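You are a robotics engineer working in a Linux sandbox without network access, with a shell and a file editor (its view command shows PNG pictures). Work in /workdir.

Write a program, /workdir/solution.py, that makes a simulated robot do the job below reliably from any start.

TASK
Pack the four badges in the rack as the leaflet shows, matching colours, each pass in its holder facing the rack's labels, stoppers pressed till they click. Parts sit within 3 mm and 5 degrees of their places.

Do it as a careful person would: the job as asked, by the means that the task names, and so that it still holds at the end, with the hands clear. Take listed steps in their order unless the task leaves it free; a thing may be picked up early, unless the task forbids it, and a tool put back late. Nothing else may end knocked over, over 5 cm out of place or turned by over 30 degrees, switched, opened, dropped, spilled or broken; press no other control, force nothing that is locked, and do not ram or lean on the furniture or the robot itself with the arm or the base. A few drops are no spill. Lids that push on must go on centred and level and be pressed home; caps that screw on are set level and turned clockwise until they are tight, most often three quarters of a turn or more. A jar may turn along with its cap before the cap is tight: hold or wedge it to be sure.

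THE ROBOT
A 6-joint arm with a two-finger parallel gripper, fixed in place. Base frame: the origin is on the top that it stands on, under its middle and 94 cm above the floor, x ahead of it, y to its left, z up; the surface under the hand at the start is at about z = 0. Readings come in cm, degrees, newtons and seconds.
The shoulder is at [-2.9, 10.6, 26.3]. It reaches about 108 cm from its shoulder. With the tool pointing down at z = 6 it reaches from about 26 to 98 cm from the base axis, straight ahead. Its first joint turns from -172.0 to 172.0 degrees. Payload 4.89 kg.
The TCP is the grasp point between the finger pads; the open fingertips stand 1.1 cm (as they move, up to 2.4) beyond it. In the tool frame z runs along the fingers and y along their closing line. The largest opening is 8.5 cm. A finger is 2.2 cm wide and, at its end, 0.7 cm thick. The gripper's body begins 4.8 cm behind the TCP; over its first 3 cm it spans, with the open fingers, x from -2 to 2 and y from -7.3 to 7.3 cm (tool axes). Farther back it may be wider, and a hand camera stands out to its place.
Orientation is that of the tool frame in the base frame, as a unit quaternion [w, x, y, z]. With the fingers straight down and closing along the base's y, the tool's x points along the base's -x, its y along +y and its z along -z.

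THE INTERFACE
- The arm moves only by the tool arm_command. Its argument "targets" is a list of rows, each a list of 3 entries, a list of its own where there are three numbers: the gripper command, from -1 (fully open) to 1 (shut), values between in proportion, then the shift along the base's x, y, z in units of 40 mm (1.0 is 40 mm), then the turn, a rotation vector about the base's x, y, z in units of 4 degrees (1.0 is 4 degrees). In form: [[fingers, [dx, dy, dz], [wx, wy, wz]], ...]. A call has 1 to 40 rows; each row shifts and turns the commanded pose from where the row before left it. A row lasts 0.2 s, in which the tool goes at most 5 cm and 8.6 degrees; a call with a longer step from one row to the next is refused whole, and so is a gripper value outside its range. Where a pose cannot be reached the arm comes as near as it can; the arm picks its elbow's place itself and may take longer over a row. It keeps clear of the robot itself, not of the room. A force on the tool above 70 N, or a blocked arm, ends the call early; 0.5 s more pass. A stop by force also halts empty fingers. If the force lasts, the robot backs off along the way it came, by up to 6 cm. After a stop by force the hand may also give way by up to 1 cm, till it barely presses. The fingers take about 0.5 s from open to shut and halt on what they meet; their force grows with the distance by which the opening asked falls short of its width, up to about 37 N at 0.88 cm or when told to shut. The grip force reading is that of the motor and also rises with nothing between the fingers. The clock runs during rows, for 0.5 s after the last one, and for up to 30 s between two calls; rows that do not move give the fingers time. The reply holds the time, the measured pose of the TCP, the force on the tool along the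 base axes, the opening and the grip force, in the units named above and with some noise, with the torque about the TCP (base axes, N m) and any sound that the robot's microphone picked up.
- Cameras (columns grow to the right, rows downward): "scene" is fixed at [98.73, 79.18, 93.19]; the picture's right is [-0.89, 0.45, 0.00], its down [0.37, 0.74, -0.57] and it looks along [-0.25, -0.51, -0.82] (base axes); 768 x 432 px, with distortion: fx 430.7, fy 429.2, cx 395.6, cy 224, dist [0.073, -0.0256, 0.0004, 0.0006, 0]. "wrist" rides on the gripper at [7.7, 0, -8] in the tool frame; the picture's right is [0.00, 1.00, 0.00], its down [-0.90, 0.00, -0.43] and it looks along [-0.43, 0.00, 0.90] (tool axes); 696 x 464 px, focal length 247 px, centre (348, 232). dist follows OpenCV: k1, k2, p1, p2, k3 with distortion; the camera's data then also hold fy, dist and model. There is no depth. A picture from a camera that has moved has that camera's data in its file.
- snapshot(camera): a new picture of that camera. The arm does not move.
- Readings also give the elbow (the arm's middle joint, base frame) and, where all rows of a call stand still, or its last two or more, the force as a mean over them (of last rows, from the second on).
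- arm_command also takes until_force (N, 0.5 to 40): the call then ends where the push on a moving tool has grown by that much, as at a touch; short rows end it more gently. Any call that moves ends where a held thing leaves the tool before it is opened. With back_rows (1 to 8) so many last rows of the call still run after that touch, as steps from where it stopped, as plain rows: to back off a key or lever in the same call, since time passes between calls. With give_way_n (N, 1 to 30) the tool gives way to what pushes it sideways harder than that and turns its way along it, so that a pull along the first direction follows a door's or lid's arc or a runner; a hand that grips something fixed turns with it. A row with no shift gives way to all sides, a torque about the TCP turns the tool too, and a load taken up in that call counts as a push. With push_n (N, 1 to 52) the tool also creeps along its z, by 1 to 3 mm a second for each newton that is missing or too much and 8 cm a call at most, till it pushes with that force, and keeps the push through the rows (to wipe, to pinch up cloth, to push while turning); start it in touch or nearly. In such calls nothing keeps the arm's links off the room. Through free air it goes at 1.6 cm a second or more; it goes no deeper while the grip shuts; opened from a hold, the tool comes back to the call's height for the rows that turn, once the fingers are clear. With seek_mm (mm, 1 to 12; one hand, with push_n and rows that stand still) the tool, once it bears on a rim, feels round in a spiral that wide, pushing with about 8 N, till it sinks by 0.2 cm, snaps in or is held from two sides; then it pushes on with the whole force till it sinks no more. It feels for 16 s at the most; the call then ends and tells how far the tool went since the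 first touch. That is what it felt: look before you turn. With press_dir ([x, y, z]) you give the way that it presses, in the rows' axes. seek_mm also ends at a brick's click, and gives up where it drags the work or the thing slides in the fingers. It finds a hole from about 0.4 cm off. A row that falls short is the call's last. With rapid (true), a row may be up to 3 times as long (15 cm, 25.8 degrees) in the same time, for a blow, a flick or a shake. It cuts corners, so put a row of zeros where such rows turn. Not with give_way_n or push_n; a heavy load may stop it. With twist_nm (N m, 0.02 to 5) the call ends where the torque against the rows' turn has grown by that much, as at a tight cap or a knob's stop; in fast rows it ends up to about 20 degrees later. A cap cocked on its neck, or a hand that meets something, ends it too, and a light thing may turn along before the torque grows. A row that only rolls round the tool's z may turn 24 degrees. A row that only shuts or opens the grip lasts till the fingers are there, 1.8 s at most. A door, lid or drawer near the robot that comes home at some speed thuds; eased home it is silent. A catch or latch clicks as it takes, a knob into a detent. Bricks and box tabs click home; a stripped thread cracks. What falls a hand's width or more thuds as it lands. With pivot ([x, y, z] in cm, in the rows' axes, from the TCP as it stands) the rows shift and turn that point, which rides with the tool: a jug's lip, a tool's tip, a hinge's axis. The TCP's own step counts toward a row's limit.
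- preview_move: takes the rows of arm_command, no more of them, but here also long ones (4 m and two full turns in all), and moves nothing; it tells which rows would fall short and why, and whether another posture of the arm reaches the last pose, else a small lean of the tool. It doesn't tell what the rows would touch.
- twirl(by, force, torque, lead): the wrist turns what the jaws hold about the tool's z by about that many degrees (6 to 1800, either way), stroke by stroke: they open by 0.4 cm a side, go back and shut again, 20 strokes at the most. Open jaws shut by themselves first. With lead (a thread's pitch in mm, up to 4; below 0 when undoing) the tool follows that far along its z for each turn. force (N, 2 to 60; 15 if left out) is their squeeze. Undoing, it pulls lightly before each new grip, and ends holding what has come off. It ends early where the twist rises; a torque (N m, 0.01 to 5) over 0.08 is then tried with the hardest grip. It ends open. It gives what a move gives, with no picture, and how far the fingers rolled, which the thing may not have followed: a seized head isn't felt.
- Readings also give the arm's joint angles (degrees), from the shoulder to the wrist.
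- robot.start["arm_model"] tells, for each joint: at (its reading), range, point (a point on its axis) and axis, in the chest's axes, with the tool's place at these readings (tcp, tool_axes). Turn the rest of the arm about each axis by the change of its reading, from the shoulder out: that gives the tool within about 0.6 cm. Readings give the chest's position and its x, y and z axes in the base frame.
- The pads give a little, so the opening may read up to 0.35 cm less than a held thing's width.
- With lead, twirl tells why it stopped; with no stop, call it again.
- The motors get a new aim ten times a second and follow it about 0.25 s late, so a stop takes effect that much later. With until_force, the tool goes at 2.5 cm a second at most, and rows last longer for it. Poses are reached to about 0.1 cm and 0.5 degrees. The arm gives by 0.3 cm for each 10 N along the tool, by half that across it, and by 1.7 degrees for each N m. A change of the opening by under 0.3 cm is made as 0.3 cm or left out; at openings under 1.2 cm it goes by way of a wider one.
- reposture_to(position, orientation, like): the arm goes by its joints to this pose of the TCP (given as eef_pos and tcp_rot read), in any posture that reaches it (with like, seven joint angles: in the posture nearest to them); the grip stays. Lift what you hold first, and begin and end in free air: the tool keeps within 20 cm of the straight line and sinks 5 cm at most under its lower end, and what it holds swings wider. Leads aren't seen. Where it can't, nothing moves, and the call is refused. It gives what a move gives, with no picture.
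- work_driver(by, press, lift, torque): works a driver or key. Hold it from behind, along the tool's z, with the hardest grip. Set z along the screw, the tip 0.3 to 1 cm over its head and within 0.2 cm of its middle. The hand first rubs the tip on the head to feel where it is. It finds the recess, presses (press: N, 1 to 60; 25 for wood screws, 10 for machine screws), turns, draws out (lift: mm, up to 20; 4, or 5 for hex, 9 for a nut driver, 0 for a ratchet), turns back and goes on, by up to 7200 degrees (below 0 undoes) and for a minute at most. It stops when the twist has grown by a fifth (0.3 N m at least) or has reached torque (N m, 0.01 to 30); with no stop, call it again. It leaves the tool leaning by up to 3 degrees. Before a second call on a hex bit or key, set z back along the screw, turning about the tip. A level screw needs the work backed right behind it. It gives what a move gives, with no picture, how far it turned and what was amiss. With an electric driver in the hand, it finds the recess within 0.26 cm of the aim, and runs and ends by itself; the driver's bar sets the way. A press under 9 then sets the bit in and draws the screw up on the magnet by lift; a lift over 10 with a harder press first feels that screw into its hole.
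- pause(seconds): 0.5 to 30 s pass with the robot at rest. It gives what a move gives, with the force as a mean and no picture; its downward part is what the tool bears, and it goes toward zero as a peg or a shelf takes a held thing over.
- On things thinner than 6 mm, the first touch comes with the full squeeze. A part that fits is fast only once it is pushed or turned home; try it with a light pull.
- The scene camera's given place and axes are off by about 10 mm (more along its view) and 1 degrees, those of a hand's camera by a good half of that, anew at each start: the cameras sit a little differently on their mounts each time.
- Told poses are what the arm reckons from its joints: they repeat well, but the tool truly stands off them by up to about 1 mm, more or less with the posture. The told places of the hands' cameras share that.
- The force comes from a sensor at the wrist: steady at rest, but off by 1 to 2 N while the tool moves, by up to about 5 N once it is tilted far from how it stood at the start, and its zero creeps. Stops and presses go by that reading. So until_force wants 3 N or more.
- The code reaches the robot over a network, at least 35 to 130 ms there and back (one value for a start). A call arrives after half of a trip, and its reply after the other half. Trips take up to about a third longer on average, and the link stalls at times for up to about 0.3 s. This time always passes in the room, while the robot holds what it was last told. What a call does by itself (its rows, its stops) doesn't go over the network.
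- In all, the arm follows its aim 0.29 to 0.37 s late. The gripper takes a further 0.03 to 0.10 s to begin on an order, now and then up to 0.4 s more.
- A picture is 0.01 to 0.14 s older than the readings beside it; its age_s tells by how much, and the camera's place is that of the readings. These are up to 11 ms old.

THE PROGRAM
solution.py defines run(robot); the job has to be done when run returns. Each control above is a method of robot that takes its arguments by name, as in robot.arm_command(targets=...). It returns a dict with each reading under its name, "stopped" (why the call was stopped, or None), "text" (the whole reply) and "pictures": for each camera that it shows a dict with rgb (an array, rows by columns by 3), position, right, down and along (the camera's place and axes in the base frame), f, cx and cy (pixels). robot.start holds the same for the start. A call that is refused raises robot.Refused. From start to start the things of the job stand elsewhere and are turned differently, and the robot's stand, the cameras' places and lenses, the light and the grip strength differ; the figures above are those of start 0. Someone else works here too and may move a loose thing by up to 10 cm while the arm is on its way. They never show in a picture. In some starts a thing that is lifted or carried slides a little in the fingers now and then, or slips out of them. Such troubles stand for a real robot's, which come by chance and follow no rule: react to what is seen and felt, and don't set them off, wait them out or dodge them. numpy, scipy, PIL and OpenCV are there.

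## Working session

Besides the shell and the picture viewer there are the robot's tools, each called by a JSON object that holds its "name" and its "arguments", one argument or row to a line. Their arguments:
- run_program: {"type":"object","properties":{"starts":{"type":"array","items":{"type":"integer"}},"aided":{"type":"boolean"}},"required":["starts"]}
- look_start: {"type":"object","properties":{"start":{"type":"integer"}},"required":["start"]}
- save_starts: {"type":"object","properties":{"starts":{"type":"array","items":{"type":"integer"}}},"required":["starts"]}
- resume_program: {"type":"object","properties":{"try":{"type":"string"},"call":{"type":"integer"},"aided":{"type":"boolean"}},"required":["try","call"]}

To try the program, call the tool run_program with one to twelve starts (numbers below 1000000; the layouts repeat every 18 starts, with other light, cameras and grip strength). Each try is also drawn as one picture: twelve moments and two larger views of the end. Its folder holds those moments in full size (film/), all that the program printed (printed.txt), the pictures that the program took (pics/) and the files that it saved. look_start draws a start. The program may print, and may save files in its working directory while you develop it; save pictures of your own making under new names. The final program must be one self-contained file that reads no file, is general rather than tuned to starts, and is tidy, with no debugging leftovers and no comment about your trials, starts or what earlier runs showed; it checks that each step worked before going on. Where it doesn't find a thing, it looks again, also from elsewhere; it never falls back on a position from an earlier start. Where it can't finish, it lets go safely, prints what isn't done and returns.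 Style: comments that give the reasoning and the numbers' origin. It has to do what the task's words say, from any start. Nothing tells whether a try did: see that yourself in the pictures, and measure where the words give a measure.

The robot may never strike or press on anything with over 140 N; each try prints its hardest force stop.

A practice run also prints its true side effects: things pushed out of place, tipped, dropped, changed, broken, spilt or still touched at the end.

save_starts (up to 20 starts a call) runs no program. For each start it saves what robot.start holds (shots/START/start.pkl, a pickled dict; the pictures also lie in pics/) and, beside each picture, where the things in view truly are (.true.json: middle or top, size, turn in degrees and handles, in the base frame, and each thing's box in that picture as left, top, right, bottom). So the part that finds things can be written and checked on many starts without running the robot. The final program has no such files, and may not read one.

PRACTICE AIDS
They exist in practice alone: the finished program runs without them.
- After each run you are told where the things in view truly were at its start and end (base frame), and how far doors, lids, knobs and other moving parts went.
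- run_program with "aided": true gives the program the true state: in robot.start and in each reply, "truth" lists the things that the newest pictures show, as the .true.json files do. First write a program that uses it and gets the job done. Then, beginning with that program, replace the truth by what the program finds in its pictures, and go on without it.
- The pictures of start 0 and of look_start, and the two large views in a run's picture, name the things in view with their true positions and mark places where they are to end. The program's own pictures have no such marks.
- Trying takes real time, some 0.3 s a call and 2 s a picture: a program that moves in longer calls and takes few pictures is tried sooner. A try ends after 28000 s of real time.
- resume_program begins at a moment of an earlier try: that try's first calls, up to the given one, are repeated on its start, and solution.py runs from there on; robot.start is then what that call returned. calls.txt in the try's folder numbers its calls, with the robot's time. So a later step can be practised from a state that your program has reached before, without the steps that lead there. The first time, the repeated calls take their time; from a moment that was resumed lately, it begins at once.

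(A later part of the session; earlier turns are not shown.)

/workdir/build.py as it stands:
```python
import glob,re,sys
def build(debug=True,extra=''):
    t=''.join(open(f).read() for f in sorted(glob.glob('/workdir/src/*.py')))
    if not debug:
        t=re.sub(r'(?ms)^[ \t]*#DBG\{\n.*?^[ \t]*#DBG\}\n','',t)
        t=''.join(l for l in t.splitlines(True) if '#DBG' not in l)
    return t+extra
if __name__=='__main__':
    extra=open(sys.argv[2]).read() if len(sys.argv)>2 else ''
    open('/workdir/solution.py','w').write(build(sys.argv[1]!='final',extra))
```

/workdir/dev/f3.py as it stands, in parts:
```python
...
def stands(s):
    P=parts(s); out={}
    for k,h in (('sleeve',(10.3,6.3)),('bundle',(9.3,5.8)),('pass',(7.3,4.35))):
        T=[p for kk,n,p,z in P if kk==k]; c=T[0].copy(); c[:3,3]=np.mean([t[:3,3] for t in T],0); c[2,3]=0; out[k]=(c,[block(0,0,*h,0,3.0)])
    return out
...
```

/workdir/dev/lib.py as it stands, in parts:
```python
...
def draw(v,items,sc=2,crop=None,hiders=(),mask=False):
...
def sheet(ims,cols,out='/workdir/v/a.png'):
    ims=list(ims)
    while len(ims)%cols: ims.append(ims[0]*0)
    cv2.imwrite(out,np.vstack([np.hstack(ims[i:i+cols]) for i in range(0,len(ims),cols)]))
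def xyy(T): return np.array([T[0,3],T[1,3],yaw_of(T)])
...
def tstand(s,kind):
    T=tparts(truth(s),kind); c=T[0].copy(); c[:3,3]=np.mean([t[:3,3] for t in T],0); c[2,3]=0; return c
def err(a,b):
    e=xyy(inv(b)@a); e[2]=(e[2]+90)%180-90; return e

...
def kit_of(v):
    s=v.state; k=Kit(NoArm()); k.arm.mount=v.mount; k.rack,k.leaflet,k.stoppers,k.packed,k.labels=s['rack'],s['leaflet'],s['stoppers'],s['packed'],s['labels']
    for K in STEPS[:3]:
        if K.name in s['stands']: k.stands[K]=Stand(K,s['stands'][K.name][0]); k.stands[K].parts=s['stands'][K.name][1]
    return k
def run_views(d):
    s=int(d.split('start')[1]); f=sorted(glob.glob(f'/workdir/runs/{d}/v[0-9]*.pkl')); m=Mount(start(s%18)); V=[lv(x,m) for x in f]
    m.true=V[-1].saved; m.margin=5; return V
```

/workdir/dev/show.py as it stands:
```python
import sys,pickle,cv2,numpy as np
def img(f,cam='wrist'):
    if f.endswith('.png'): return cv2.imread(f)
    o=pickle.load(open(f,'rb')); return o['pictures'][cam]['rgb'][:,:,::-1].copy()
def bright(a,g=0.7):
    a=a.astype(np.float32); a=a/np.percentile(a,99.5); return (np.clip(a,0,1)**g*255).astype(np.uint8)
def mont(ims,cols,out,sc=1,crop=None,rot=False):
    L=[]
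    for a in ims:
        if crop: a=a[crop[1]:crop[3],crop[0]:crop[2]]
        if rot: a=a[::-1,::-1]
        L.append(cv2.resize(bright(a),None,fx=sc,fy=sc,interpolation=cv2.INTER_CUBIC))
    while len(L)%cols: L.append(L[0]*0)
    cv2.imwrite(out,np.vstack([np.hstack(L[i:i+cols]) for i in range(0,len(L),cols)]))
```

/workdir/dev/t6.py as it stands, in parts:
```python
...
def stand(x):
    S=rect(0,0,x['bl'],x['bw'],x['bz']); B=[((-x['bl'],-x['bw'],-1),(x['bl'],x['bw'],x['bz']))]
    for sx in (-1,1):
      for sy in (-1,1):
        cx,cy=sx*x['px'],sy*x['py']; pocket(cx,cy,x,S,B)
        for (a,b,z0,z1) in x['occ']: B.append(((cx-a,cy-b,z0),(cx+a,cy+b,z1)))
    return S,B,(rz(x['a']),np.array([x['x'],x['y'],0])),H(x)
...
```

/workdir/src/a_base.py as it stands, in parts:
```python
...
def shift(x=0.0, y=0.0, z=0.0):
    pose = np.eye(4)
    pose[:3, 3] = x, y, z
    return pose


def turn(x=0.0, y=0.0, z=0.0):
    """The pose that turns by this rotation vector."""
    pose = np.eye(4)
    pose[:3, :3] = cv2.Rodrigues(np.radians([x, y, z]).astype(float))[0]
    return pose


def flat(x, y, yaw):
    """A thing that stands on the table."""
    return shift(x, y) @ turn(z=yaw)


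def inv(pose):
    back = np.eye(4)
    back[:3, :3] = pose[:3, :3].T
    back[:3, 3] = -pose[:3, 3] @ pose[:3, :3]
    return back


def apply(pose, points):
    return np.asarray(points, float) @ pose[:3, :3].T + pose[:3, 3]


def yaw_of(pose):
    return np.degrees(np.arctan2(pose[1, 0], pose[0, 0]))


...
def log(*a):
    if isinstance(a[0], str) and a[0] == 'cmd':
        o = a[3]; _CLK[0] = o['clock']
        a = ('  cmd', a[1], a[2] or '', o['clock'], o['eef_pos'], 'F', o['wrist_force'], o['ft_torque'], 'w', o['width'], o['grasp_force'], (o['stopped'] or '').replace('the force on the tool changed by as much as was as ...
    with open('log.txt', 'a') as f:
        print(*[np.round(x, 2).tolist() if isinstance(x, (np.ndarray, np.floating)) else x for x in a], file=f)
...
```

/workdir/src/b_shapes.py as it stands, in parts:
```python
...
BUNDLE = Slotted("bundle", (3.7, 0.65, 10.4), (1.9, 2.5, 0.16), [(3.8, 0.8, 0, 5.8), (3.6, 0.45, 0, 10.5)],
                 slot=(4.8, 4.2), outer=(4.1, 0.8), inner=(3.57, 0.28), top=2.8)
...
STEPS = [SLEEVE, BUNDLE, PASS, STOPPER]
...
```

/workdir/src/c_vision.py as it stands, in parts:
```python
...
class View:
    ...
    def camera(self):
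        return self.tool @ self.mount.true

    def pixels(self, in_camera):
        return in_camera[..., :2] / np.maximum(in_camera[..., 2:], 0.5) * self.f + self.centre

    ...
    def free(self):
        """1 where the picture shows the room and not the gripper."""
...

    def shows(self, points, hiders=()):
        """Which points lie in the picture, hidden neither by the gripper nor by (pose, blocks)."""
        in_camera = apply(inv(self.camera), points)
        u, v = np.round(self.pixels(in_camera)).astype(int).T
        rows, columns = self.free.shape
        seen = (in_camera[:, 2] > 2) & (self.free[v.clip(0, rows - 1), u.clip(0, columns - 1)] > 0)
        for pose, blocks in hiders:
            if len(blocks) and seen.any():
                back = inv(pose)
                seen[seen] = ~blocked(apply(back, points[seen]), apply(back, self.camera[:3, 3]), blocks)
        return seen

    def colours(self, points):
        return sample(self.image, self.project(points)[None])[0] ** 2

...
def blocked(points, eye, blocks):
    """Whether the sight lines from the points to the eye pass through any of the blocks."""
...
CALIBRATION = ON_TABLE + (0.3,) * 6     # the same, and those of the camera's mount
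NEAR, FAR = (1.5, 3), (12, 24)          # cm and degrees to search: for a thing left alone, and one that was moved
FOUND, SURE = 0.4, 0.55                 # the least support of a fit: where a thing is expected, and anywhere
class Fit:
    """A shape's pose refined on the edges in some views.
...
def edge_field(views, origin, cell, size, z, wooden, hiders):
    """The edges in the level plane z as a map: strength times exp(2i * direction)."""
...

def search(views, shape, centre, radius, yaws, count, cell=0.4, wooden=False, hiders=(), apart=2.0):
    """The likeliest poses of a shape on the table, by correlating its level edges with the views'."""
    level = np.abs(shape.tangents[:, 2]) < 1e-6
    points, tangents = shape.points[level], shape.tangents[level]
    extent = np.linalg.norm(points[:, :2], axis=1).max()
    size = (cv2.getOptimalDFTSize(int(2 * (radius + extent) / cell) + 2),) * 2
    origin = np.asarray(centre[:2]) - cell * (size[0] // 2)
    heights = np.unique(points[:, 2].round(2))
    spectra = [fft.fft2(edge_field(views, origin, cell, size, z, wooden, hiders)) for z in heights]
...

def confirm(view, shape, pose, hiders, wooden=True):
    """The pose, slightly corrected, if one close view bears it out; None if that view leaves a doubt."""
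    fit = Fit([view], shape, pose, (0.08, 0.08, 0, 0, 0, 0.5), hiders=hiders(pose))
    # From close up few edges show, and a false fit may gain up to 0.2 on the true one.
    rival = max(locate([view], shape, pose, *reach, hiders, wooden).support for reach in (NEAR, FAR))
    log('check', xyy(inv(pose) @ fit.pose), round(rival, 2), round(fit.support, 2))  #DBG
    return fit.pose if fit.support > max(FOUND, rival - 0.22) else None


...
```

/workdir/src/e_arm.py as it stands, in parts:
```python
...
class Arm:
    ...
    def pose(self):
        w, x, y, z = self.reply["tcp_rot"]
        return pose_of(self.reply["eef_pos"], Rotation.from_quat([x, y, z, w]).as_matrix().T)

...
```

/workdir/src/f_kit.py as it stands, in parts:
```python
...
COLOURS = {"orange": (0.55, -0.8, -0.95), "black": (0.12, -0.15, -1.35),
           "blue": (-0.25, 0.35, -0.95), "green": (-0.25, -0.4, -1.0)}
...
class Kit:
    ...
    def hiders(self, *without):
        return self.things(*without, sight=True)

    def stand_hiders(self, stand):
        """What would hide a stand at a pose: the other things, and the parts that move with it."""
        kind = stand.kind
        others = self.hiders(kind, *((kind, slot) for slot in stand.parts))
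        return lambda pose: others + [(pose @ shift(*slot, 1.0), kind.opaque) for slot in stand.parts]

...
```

View /workdir/v/a.png

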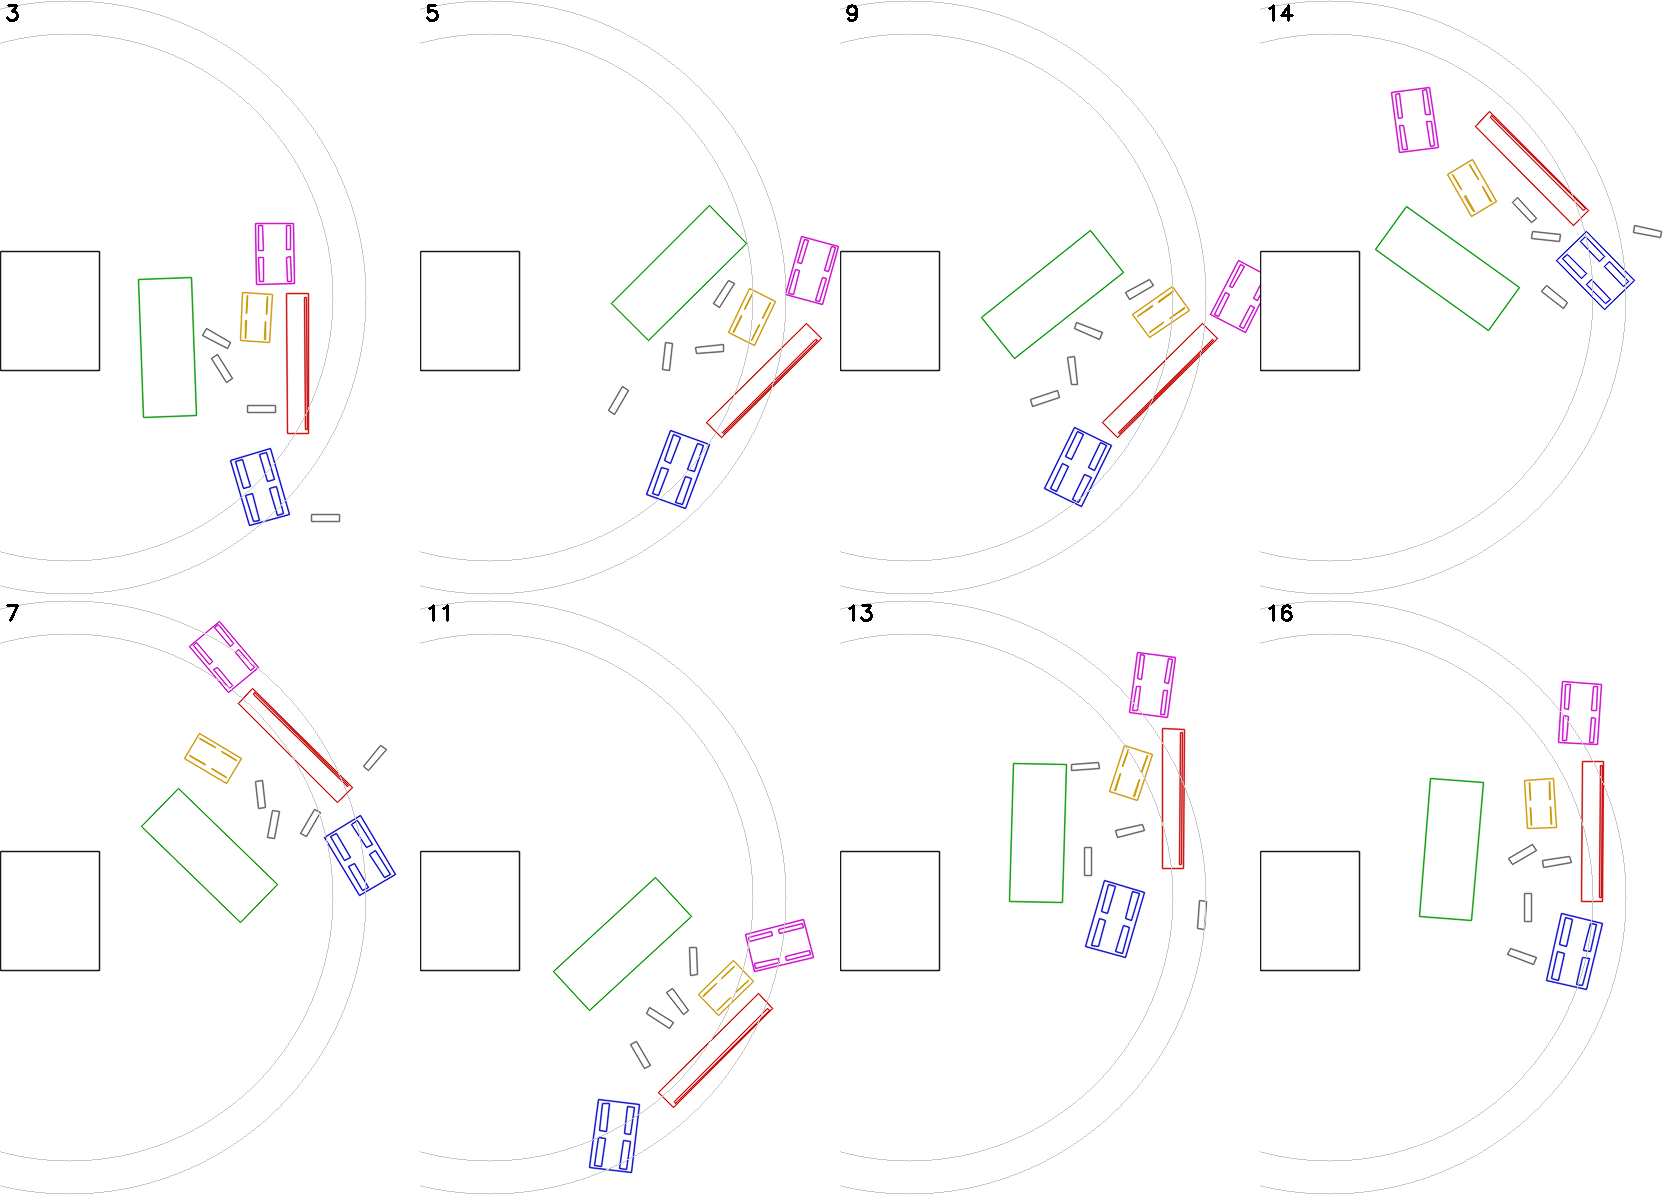

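```bash
cd /workdir/dev; cat > u1.py <<'E'
from lib import *
V=run_views('028_start9'); T=tstand(9,'bundle'); print(xyy(T))
idx=[i for i,v in enumerate(V) if v.tag=='study bundle'][:3]
print(idx)
sheet([draw(V[i],[(BUNDLE.stand,T)],sc=1.3) for i in idx]+[draw(V[idx[0]],[(BUNDLE.stand,flat(104.98,1.21,63.37))],sc=1.3)],2)
k=kit_of(V[idx[0]]); st=k.stands[BUNDLE]; print(xyy(st.pose))
for i in idx:
    f=Fit([V[i]],BUNDLE.stand,T,hiders=k.stand_hiders(st)(T)); print(i,xyy(f.pose),f.support,sum(len(m.points) for m in f.matches))
    print([ (round(float(s),2),xyy(p).round(1).tolist()) for s,p in search([V[i]],BUNDLE.stand,st.pose[:2,3],14,range(0,180,4),4,0.5,wooden=True)])
E
python u1.py
```

```text
[ 106.6    0.3 -117. ]
[33, 34, 35]
[105.34   0.74  60.  ]
33 [ 106.52    0.39 -116.6 ] 0.8366548156738282 118
[(0.31, [106.3, 0.7, 64.0]), (0.31, [103.8, 1.7, 64.0]), (0.22, [105.8, 2.7, 52.0]), (0.2, [103.3, -9.8, 60.0])]
34 [ 106.54    0.39 -116.66] 0.8655884806315104 96
[(0.24, [106.3, -5.3, 152.0]), (0.23, [102.8, -9.3, 64.0]), (0.22, [106.8, 0.7, 72.0]), (0.21, [104.8, -3.8, 152.0])]
35 [ 106.51    0.42 -116.66] 0.7582022593571589 141
[(0.43, [105.3, 1.2, 64.0]), (0.28, [106.8, -0.3, 68.0]), (0.27, [111.3, -2.3, 64.0]), (0.26, [103.3, 2.2, 56.0])]
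```

View /workdir/v/a.png

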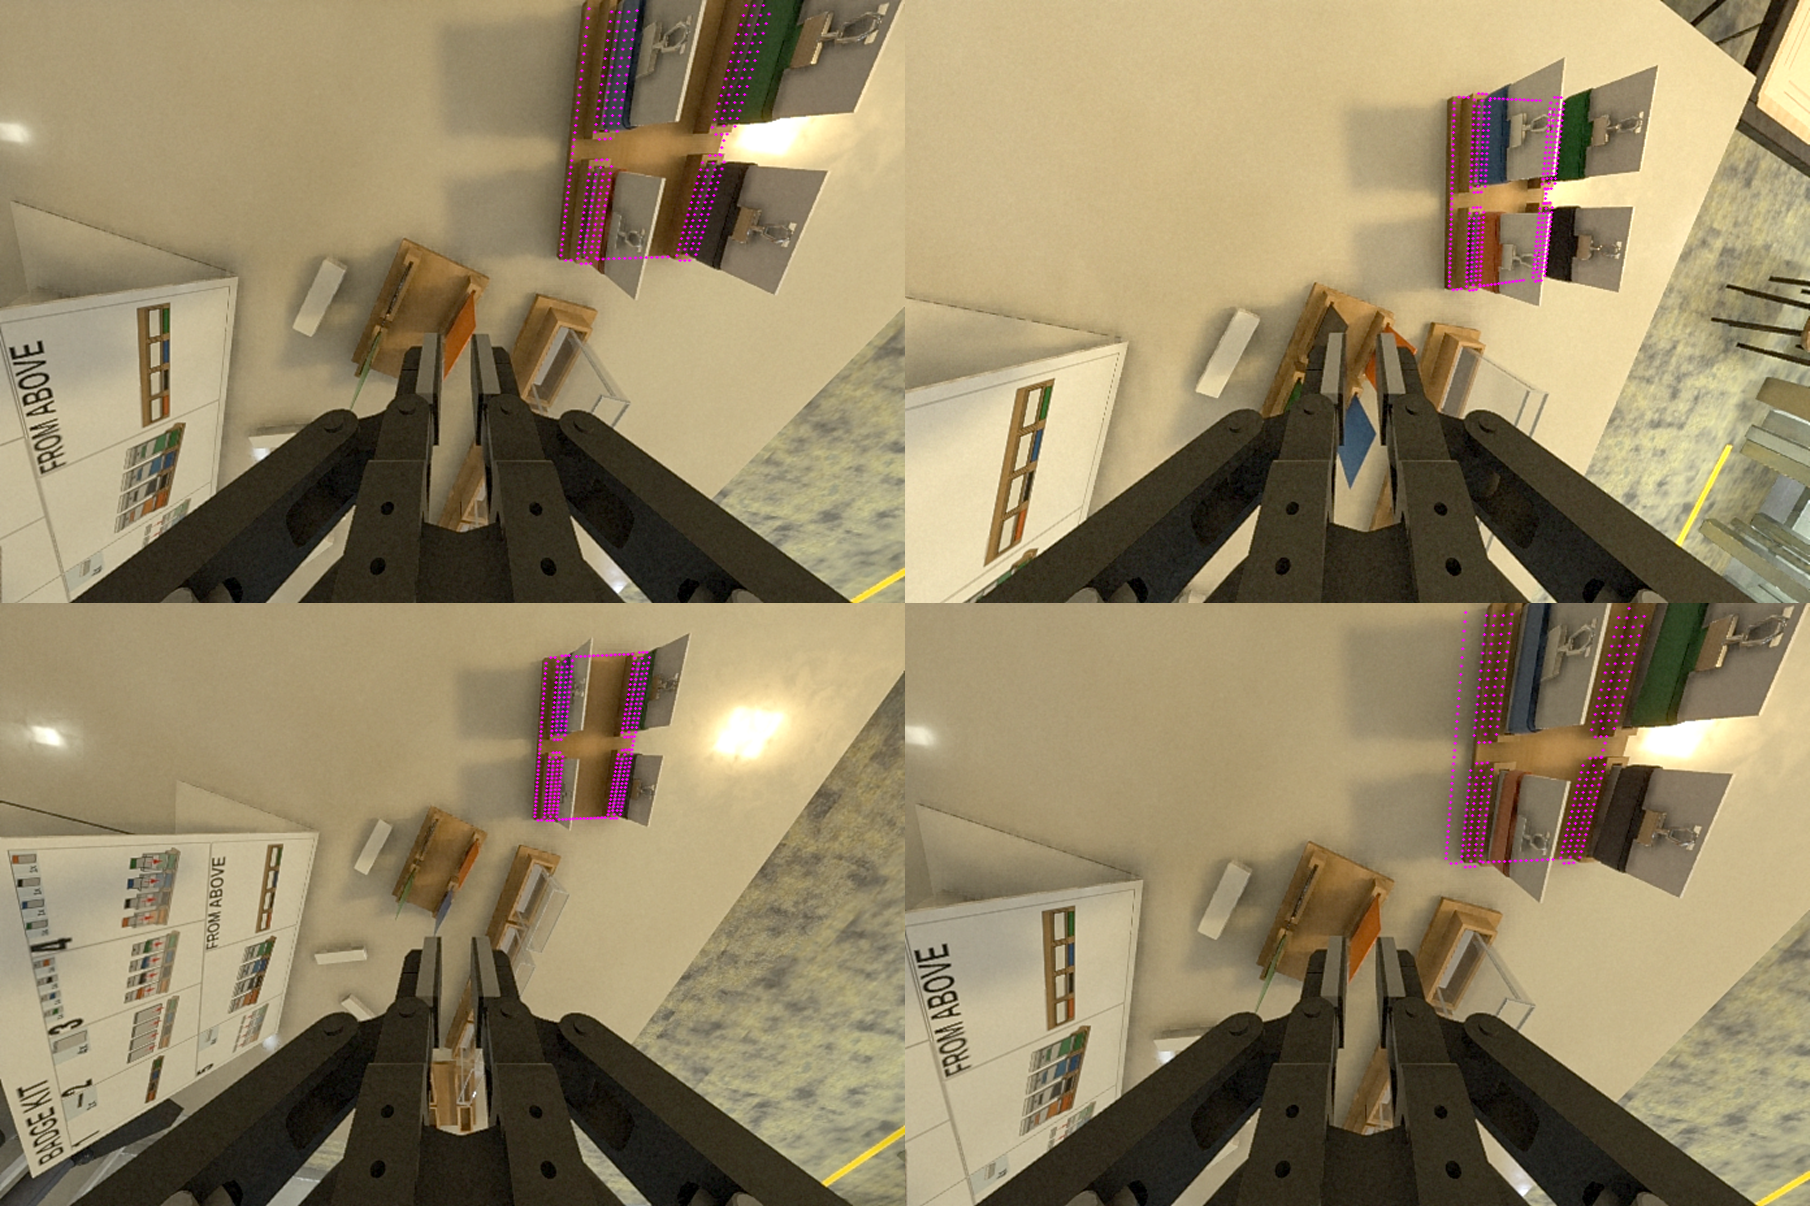

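```bash
cd /workdir; python - <<'E'
import re
p='src/c_vision.py'; s=open(p).read()
a=s.index('def search('); b=s.index('def confirm(')
new='''def search(views, shape, centre, radius, yaws, count, cell=0.4, wooden=False, hiders=(), showing=()):
    """The likeliest poses of a shape on the table, by correlating its level edges with the views'.

    showing tells for each view which of the shape's points it would show, where that is known.
    """
    points, tangents = shape.points, shape.tangents
    extent = np.linalg.norm(points[:, :2], axis=1).max()
    size = (cv2.getOptimalDFTSize(int(2 * (radius + extent) / cell) + 2),) * 2
    origin = np.asarray(centre[:2]) - cell * (size[0] // 2)
    heights = np.where(np.abs(tangents[:, 2]) < 1e-6, points[:, 2].round(2), np.nan)
    groups = [([view], seen) for view, seen in zip(views, showing)] or [(views, True)]
    layers = [(seen & (heights == z), fft.fft2(edge_field(group, origin, cell, size, z, wooden, hiders)))
              for group, seen in groups for z in np.unique(heights[heights >= 0])]
    best, best_yaw = np.full(size, -1.0), np.zeros(size)
    for yaw in yaws:
        column, row = np.round(apply(turn(z=yaw), points)[:, :2] / cell).astype(int).T
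        normal = -((tangents[:, 0] + 1j * tangents[:, 1]) * np.exp(1j * np.radians(yaw))) ** 2
        product = 0
        for here, spectrum in layers:
            stencil = np.zeros(size, np.complex64)
            np.add.at(stencil, (row[here], column[here]), normal[here])
            product = product + spectrum * fft.fft2(stencil).conj()
        score = fft.ifft2(product).real / max(sum(here.sum() for here, _ in layers), 1)
        best_yaw[score > best] = yaw
        best = np.maximum(best, score)
    y, x = np.mgrid[:size[0], :size[1]] * cell + origin[::-1, None, None]
    best[np.hypot(x - centre[0], y - centre[1]) > radius] = -1
    found = []
    for _ in range(count):
        at = np.unravel_index(best.argmax(), size)
        found.append((best[at], flat(x[at], y[at], best_yaw[at])))
        best[np.hypot(x - x[at], y - y[at]) < (3 * cell if showing else 2.0)] = -1
    return found


def locate(views, shape, pose, radius, spin, hiders, wooden=True):
    """The best fit of a shape within a radius and a turn of a pose; hiders(pose) tells what hides it.

    Edges side by side trap a fit that starts 0.3 cm off, so it starts from several likely places,
    and again from all round the best of them.
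    """
    def best(guesses):
        # A rack that is one pocket off fits as well as the true one, but it explains fewer edges.
        return max((Fit(views, shape, guess, hiders=hiders(guess)) for guess in guesses),
                   key=lambda fit: fit.support * sum(len(match.points) for match in fit.matches))

    cell = 0.15 if radius < 5 else 0.3
    yaws = yaw_of(pose) + np.arange(-spin, spin + 0.1, 7 * cell)
    showing = [view.in_sight(apply(pose, shape.points), [(pose, shape.blocks), *hiders(pose)]) for view in views]
    likely = search(views, shape, pose[:2, 3], radius, yaws, 8, cell, wooden, showing=showing)
    pose = best([pose] + [guess for _, guess in likely]).pose
    return best(pose @ shift(x, y) for x, y in itertools.product((0, -0.4, 0.4), repeat=2))


def relocate(views, shape, pose, hiders):
    """The best fit of a wooden shape that is only roughly known, or that someone may have moved."""
    return locate(views, shape, locate(views, shape, pose, *FAR, hiders).pose, *NEAR, hiders)


'''
s=s[:a]+new+s[b:]
old=s[s.index('    def shows(self'):s.index('    def colours(self')]
new='''    def in_sight(self, points, hiders):
        """Which points are hidden from the camera by none of the (pose, blocks)."""
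        seen = np.ones(len(points), bool)
        for pose, blocks in hiders:
            if len(blocks) and seen.any():
                back = inv(pose)
                seen[seen] = ~blocked(apply(back, points[seen]), apply(back, self.camera[:3, 3]), blocks)
        return seen

    def shows(self, points, hiders=()):
        """Which points lie in the picture, hidden neither by the gripper nor by the hiders."""
        in_camera = apply(inv(self.camera), points)
        u, v = np.round(self.pixels(in_camera)).astype(int).T
        rows, columns = self.free.shape
        seen = (in_camera[:, 2] > 2) & (self.free[v.clip(0, rows - 1), u.clip(0, columns - 1)] > 0)
        seen[seen] = self.in_sight(points[seen], hiders)
        return seen

'''
s=s.replace(old,new).replace('NEAR, FAR = (1.5, 3), (12, 24) ','NEAR, FAR = (3.5, 4), (13, 24) ')
open(p,'w').write(s)
E
cd dev; cat > u2.py <<'E'
from lib import *
import os,itertools
rng=np.random.default_rng(0)
for d in sys.argv[1:]:
    V=run_views(d); s=int(d.split('start')[1]); seenk=set()
    for tag,g in itertools.groupby(V,key=lambda v:v.tag):
        g=list(g)
        if not tag.startswith('study') or 'rack' in tag or tag in seenk or g[0].state is None: continue
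        seenk.add(tag); K=[K for K in STEPS if K.name in tag][0]; k=kit_of(g[0]); st=k.stands[K]; T=tstand(s%18,K.name); out=[]; t0=time.time()
        for vs in [[g[0]],g[-1:],g[:2]]:
            o=[]
            for r,a in ((3,5),(10,18)):
                th=rng.uniform(0,7); guess=shift(r*np.cos(th),r*np.sin(th))@T@turn(z=rng.choice([-a,a]))
                f=relocate(vs,K.stand,guess,k.stand_hiders(st)); e=err(f.pose,T); o.append('%.2f/%.2f'%(np.hypot(*e[:2]),f.support))
            out.append(' '.join(o))
        print(d,K.name,len(g),*out,'%.0fs'%(time.time()-t0),sep=' | ',flush=True)
E
(python u2.py 028_start9 028_start5 028_start3 028_start14 > /tmp/o1 &  python u2.py 027_start7 020_start1 020_start12 020_start6 021_start0 > /tmp/o2; wait; cat /tmp/o1 /tmp/o2)
```

```text
028_start9 | sleeve | 2 | 0.10/0.72 0.10/0.72 | 0.12/0.82 0.12/0.82 | 0.11/0.69 0.11/0.70 | 6s
028_start9 | bundle | 3 | 0.12/0.85 0.12/0.85 | 0.15/0.74 0.15/0.74 | 0.12/0.84 0.13/0.86 | 5s
028_start5 | sleeve | 2 | 0.02/0.69 0.02/0.69 | 7.62/0.42 0.05/0.81 | 0.03/0.74 0.03/0.74 | 7s
028_start5 | bundle | 1 | 0.45/0.74 0.06/0.76 | 0.06/0.76 0.06/0.76 | 0.32/0.50 0.06/0.76 | 5s
028_start5 | pass | 2 | 0.05/0.81 0.06/0.78 | 0.05/0.78 0.04/0.82 | 0.03/0.80 0.03/0.80 | 5s
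028_start3 | sleeve | 2 | 0.04/0.82 0.04/0.82 | 0.06/0.84 0.06/0.84 | 0.04/0.84 0.04/0.83 | 9s
028_start3 | bundle | 2 | 0.12/0.95 0.12/0.95 | 0.25/0.61 0.07/0.80 | 0.10/0.87 0.10/0.87 | 5s
028_start3 | pass | 2 | 0.03/0.87 0.04/0.83 | 0.06/0.83 0.06/0.86 | 0.04/0.83 0.04/0.84 | 4s
028_start14 | sleeve | 2 | 0.03/0.85 0.03/0.85 | 0.07/0.86 0.07/0.85 | 0.05/0.85 0.05/0.85 | 7s
027_start7 | sleeve | 2 | 0.14/0.80 0.14/0.81 | 0.05/0.81 0.05/0.81 | 0.09/0.77 0.13/0.72 | 6s
027_start7 | bundle | 2 | 0.15/0.95 0.39/0.63 | 0.13/0.88 0.13/0.88 | 0.14/0.90 0.14/0.90 | 6s
027_start7 | pass | 2 | 0.14/0.81 0.14/0.86 | 0.08/0.81 0.09/0.65 | 0.09/0.84 0.09/0.84 | 7s
021_start0 | sleeve | 2 | 0.04/0.70 0.04/0.69 | 0.04/0.70 0.04/0.69 | 0.04/0.71 0.04/0.71 | 10s
021_start0 | bundle | 2 | 0.05/0.91 0.05/0.91 | 0.26/0.50 0.69/0.60 | 0.04/0.78 0.04/0.78 | 7s
```

```bash
cd /workdir/dev; cat > u3.py <<'E'
from lib import *
import os,itertools
rng=np.random.default_rng(1)
cases=[]
for d in ['028_start9','028_start5','028_start3','027_start7','021_start0']:
    V=run_views(d); s=int(d.split('start')[1]); seenk=set()
    for tag,g in itertools.groupby(V,key=lambda v:v.tag):
        g=list(g)
        if not tag.startswith('study') or 'rack' in tag or tag in seenk or g[0].state is None: continue
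        seenk.add(tag); K=[K for K in STEPS if K.name in tag][0]; k=kit_of(g[0]); st=k.stands[K]; T=tstand(s%18,K.name)
        for v in g[:2]: cases.append((d,K,v,k.stand_hiders(st),Fit(g,K.stand,T,hiders=k.stand_hiders(st)(T)).pose))
for d,K,v,H,T in cases:
    o=[]
    for wooden in (True,False):
      for cell,r,sp in ((0.15,3.5,4),(0.3,13,24)):
        th=rng.uniform(0,7); pose=shift(.7*r*np.cos(th),.7*r*np.sin(th))@T@turn(z=sp*.6)
        showing=[v.in_sight(apply(pose,K.stand.points),[(pose,K.stand.blocks),*H(pose)])]
        L=search([v],K.stand,pose[:2,3],r,yaw_of(pose)+np.arange(-sp,sp+.1,7*cell),8,cell,wooden,showing=showing)
        e=[np.hypot(*err(p,T)[:2]) for _,p in L]; i=int(np.argmin(e)); o.append('#%d %.2f a%.1f (%.2f/%.2f)'%(i,e[i],err(L[i][1],T)[2],L[i][0],L[0][0]))
    print(d[4:],K.name,*o,sep=' | ')
E
python u3.py
```

```text
start9 | sleeve | #0 0.03 a-0.5 (0.44/0.44) | #0 0.08 a0.9 (0.49/0.49) | #0 0.05 a-0.5 (0.70/0.70) | #0 0.17 a-1.2 (0.70/0.70)
start9 | sleeve | #0 0.08 a-0.5 (0.60/0.60) | #0 0.12 a0.9 (0.66/0.66) | #0 0.08 a0.5 (0.78/0.78) | #0 0.10 a0.9 (0.80/0.80)
start9 | bundle | #0 0.22 a1.6 (0.44/0.44) | #1 0.51 a0.9 (0.44/0.49) | #6 0.13 a0.5 (0.56/0.66) | #2 0.19 a5.1 (0.51/0.53)
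start9 | bundle | #0 0.01 a-0.6 (0.50/0.50) | #1 0.66 a7.2 (0.34/0.47) | #0 0.08 a-0.6 (0.69/0.69) | #0 0.92 a11.4 (0.51/0.51)
start5 | sleeve | #0 0.10 a0.5 (0.39/0.39) | #0 0.15 a0.9 (0.46/0.46) | #0 0.06 a0.5 (0.68/0.68) | #0 0.08 a-1.2 (0.68/0.68)
start5 | sleeve | #0 0.06 a-0.6 (0.56/0.56) | #0 0.18 a-1.2 (0.64/0.64) | #0 0.03 a-0.6 (0.77/0.77) | #0 0.28 a0.9 (0.78/0.78)
start5 | bundle | #0 0.04 a-0.5 (0.44/0.44) | #0 0.21 a0.9 (0.43/0.43) | #1 0.02 a-0.5 (0.64/0.64) | #2 0.28 a-3.3 (0.60/0.63)
start5 | pass | #0 0.04 a0.5 (0.52/0.52) | #0 0.17 a0.9 (0.44/0.44) | #0 0.09 a-0.6 (0.73/0.73) | #0 0.30 a0.9 (0.56/0.56)
start5 | pass | #0 0.12 a-0.6 (0.52/0.52) | #0 0.39 a-1.2 (0.48/0.48) | #0 0.30 a0.5 (0.70/0.70) | #1 0.29 a-3.3 (0.59/0.61)
start3 | sleeve | #0 0.08 a-0.6 (0.42/0.42) | #0 0.09 a-1.2 (0.47/0.47) | #0 0.13 a-0.6 (0.71/0.71) | #0 0.16 a0.9 (0.69/0.69)
start3 | sleeve | #0 0.09 a0.5 (0.60/0.60) | #0 0.13 a0.9 (0.65/0.65) | #0 0.05 a-0.6 (0.79/0.79) | #0 0.19 a0.9 (0.77/0.77)
start3 | bundle | #0 0.09 a0.5 (0.49/0.49) | #0 0.18 a0.9 (0.63/0.63) | #0 0.03 a-0.5 (0.72/0.72) | #0 0.09 a0.9 (0.70/0.70)
start3 | bundle | #1 0.05 a0.5 (0.40/0.42) | #0 0.08 a0.9 (0.52/0.52) | #0 0.05 a0.5 (0.65/0.65) | #1 0.11 a0.9 (0.62/0.68)
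start3 | pass | #0 0.04 a0.5 (0.51/0.51) | #0 0.09 a-1.2 (0.44/0.44) | #0 0.04 a0.5 (0.70/0.70) | #7 0.50 a-1.2 (0.48/0.68)
start3 | pass | #0 0.07 a0.5 (0.48/0.48) | #1 0.22 a-1.2 (0.52/0.59) | #1 0.29 a0.5 (0.66/0.68) | #1 0.33 a-5.4 (0.56/0.62)
start7 | sleeve | #0 0.08 a0.5 (0.51/0.51) | #0 0.18 a0.9 (0.54/0.54) | #0 0.02 a-0.5 (0.75/0.75) | #0 0.11 a-1.2 (0.72/0.72)
start7 | sleeve | #0 0.03 a-0.5 (0.57/0.57) | #0 0.26 a0.9 (0.62/0.62) | #0 0.11 a-0.5 (0.77/0.77) | #0 0.15 a0.9 (0.76/0.76)
start7 | bundle | #0 0.02 a-0.6 (0.67/0.67) | #1 0.15 a0.9 (0.40/0.40) | #0 0.03 a-0.6 (0.82/0.82) | #0 0.34 a0.9 (0.79/0.79)
start7 | bundle | #0 0.32 a-0.6 (0.47/0.47) | #0 0.16 a-3.3 (0.46/0.46) | #0 0.18 a1.5 (0.68/0.68) | #0 0.34 a-1.2 (0.64/0.64)
start7 | pass | #0 0.15 a-1.6 (0.49/0.49) | #0 0.14 a0.9 (0.49/0.49) | #0 0.10 a-1.6 (0.70/0.70) | #0 0.27 a-1.2 (0.62/0.62)
start7 | pass | #1 0.20 a-0.5 (0.46/0.50) | #0 0.16 a-3.3 (0.50/0.50) | #1 0.31 a0.5 (0.69/0.70) | #1 0.40 a5.1 (0.62/0.65)
start0 | sleeve | #0 0.12 a-0.6 (0.43/0.43) | #0 0.14 a-1.2 (0.51/0.51) | #0 0.05 a-0.6 (0.72/0.72) | #0 0.14 a-1.2 (0.69/0.69)
start0 | sleeve | #0 0.03 a0.5 (0.54/0.54) | #0 0.10 a0.9 (0.61/0.61) | #0 0.03 a0.5 (0.77/0.77) | #0 0.15 a0.9 (0.77/0.77)
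start0 | bundle | #0 0.12 a0.5 (0.49/0.49) | #1 0.12 a0.9 (0.35/0.37) | #0 0.11 a0.5 (0.69/0.69) | #0 0.09 a0.9 (0.71/0.71)
start0 | bundle | #1 0.29 a-0.5 (0.46/0.48) | #0 0.48 a-1.2 (0.47/0.47) | #3 0.38 a3.6 (0.62/0.71) | #1 0.21 a5.1 (0.62/0.63)
```

```bash
cd /workdir; python - <<'E'
p='src/c_vision.py'; s=open(p).read()
a=s.index('    def best(guesses):'); b=s.index('def relocate(')
new='''    def best(guesses, *fits):
        # A rack that is one pocket off fits as well as the true one, but it explains fewer edges.
        return max([*fits, *(Fit(views, shape, guess, hiders=hiders(guess)) for guess in guesses)],
                   key=lambda fit: fit.support * sum(len(match.points) for match in fit.matches))

    cell = 0.15 if radius < 5 else 0.3
    yaws = yaw_of(pose) + np.arange(-spin, spin + 0.1, 6 * cell)
    showing = [view.in_sight(apply(pose, shape.points), [(pose, shape.blocks), *hiders(pose)]) for view in views]
    likely = search(views, shape, pose[:2, 3], radius, yaws, 6, cell, wooden, showing=showing)
    fit = best([pose] + [guess for _, guess in likely])
    for hop in (0.5, 0.25):
        fit = best((fit.pose @ shift(x, y) for x, y in itertools.product((0, -hop, hop), repeat=2)), fit)
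    return fit


'''
s=s[:a]+new+s[b:]
open(p,'w').write(s)
E
cd dev; (python u2.py 028_start9 028_start5 028_start3 028_start14 > /tmp/o1 &  python u2.py 027_start7 026_start7 022_start0 021_start0 > /tmp/o2; wait; cat /tmp/o1 /tmp/o2)
```

```text
028_start9 | sleeve | 2 | 0.11/0.74 0.06/0.75 | 0.12/0.82 0.12/0.82 | 0.10/0.71 0.10/0.71 | 11s
028_start9 | bundle | 3 | 0.12/0.83 0.44/0.60 | 0.15/0.75 0.15/0.75 | 0.12/0.86 0.11/0.87 | 9s
028_start5 | sleeve | 2 | 0.07/0.73 0.07/0.73 | 0.05/0.82 0.05/0.82 | 0.01/0.74 0.02/0.74 | 12s
028_start5 | bundle | 1 | 0.06/0.76 0.06/0.76 | 0.06/0.76 0.06/0.76 | 0.06/0.76 0.06/0.76 | 7s
028_start5 | pass | 2 | 0.05/0.81 0.07/0.82 | 0.06/0.82 0.05/0.86 | 0.03/0.80 0.04/0.80 | 6s
028_start3 | sleeve | 2 | 0.04/0.82 0.04/0.82 | 0.06/0.85 0.06/0.85 | 0.04/0.85 0.04/0.85 | 10s
028_start3 | bundle | 2 | 0.12/0.96 0.12/0.96 | 0.07/0.81 0.06/0.80 | 0.10/0.88 0.10/0.88 | 7s
028_start3 | pass | 2 | 0.03/0.86 0.04/0.85 | 0.06/0.88 0.06/0.85 | 0.04/0.84 0.05/0.85 | 7s
028_start14 | sleeve | 2 | 0.03/0.87 0.03/0.87 | 0.09/0.89 0.09/0.89 | 0.04/0.85 0.05/0.85 | 9s
027_start7 | sleeve | 2 | 0.17/0.81 0.14/0.83 | 0.10/0.85 0.10/0.84 | 0.12/0.74 0.13/0.71 | 12s
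027_start7 | bundle | 2 | 0.14/0.95 0.14/0.95 | 0.85/0.49 0.92/0.65 | 0.14/0.90 0.14/0.89 | 12s
027_start7 | pass | 2 | 0.14/0.86 0.11/0.83 | 0.07/0.82 0.12/0.70 | 0.10/0.85 0.10/0.85 | 8s
026_start7 | sleeve | 2 | 0.14/0.83 0.14/0.82 | 0.10/0.88 0.10/0.83 | 0.13/0.73 0.13/0.73 | 10s
022_start0 | sleeve | 2 | 0.04/0.68 0.04/0.67 | 0.03/0.75 0.03/0.74 | 0.03/0.72 0.03/0.72 | 10s
022_start0 | bundle | 2 | 0.06/0.88 0.06/0.88 | 0.46/0.74 0.46/0.75 | 0.04/0.75 0.04/0.75 | 8s
022_start0 | pass | 2 | 0.09/0.82 0.09/0.83 | 0.03/0.78 0.03/0.78 | 0.05/0.76 0.06/0.76 | 8s
021_start0 | sleeve | 2 | 0.03/0.70 0.03/0.71 | 0.04/0.72 0.04/0.73 | 0.04/0.71 0.04/0.71 | 9s
021_start0 | bundle | 2 | 0.04/0.90 0.04/0.90 | 0.45/0.76 0.45/0.77 | 0.04/0.78 0.04/0.77 | 7s
```

```bash
cd /workdir/dev; cat > u4.py <<'E'
from lib import *
import re,ast
for f in sorted(glob.glob('/workdir/runs/02*/log.txt')):
    for l in open(f):
        if l.startswith(('hues','labels')):
            H=np.array(ast.literal_eval(re.search(r'\[\[.*?\]\]',l)[0]))
            if len(H)<4: continue
            c=sorted(sum(np.sum((h-COLOURS[n])**2) for h,n in zip(H,p)) for p in itertools.permutations(COLOURS))
            print(f.split('/')[-2],l[:4],'%.2f %.2f'%(c[0],c[1]-c[0]),end='; ')
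E
python u4.py
```

```text
020_start0 labe 0.94 1.21; 020_start1 labe 1.10 1.31; 020_start1 hues 0.40 0.73; 020_start1 hues 0.94 0.06; 020_start1 hues 0.44 0.77; 020_start1 hues 1.50 1.11; 020_start12 labe 0.77 1.07; 020_start6 labe 0.93 1.11; 020_start6 hues 0.60 0.70; 020_start6 hues 0.62 0.64; 020_start6 hues 0.61 0.72; 020_start6 hues 0.59 0.67; 020_start6 hues 0.63 0.66; 020_start6 hues 0.61 0.69; 021_start0 labe 0.96 1.19; 021_start0 hues 0.26 0.57; 021_start0 hues 0.22 0.58; 022_start0 labe 0.95 1.20; 022_start0 hues 0.24 0.59; 022_start0 hues 1.00 1.16; 023_start7 labe 1.47 1.22; 023_start7 hues 0.55 0.74; 026_start7 labe 1.28 1.20; 027_start7 labe 1.46 1.25; 027_start7 hues 0.54 0.73; 027_start7 hues 1.19 0.85; 028_start14 labe 1.29 1.31; 028_start3 labe 1.16 1.27; 028_start3 hues 0.29 0.58; 028_start3 hues 1.53 1.18; 028_start5 labe 0.89 1.24; 028_start5 hues 1.26 0.06; 028_start5 hues 1.34 1.27; 028_start9 labe 1.00 1.35; 
```

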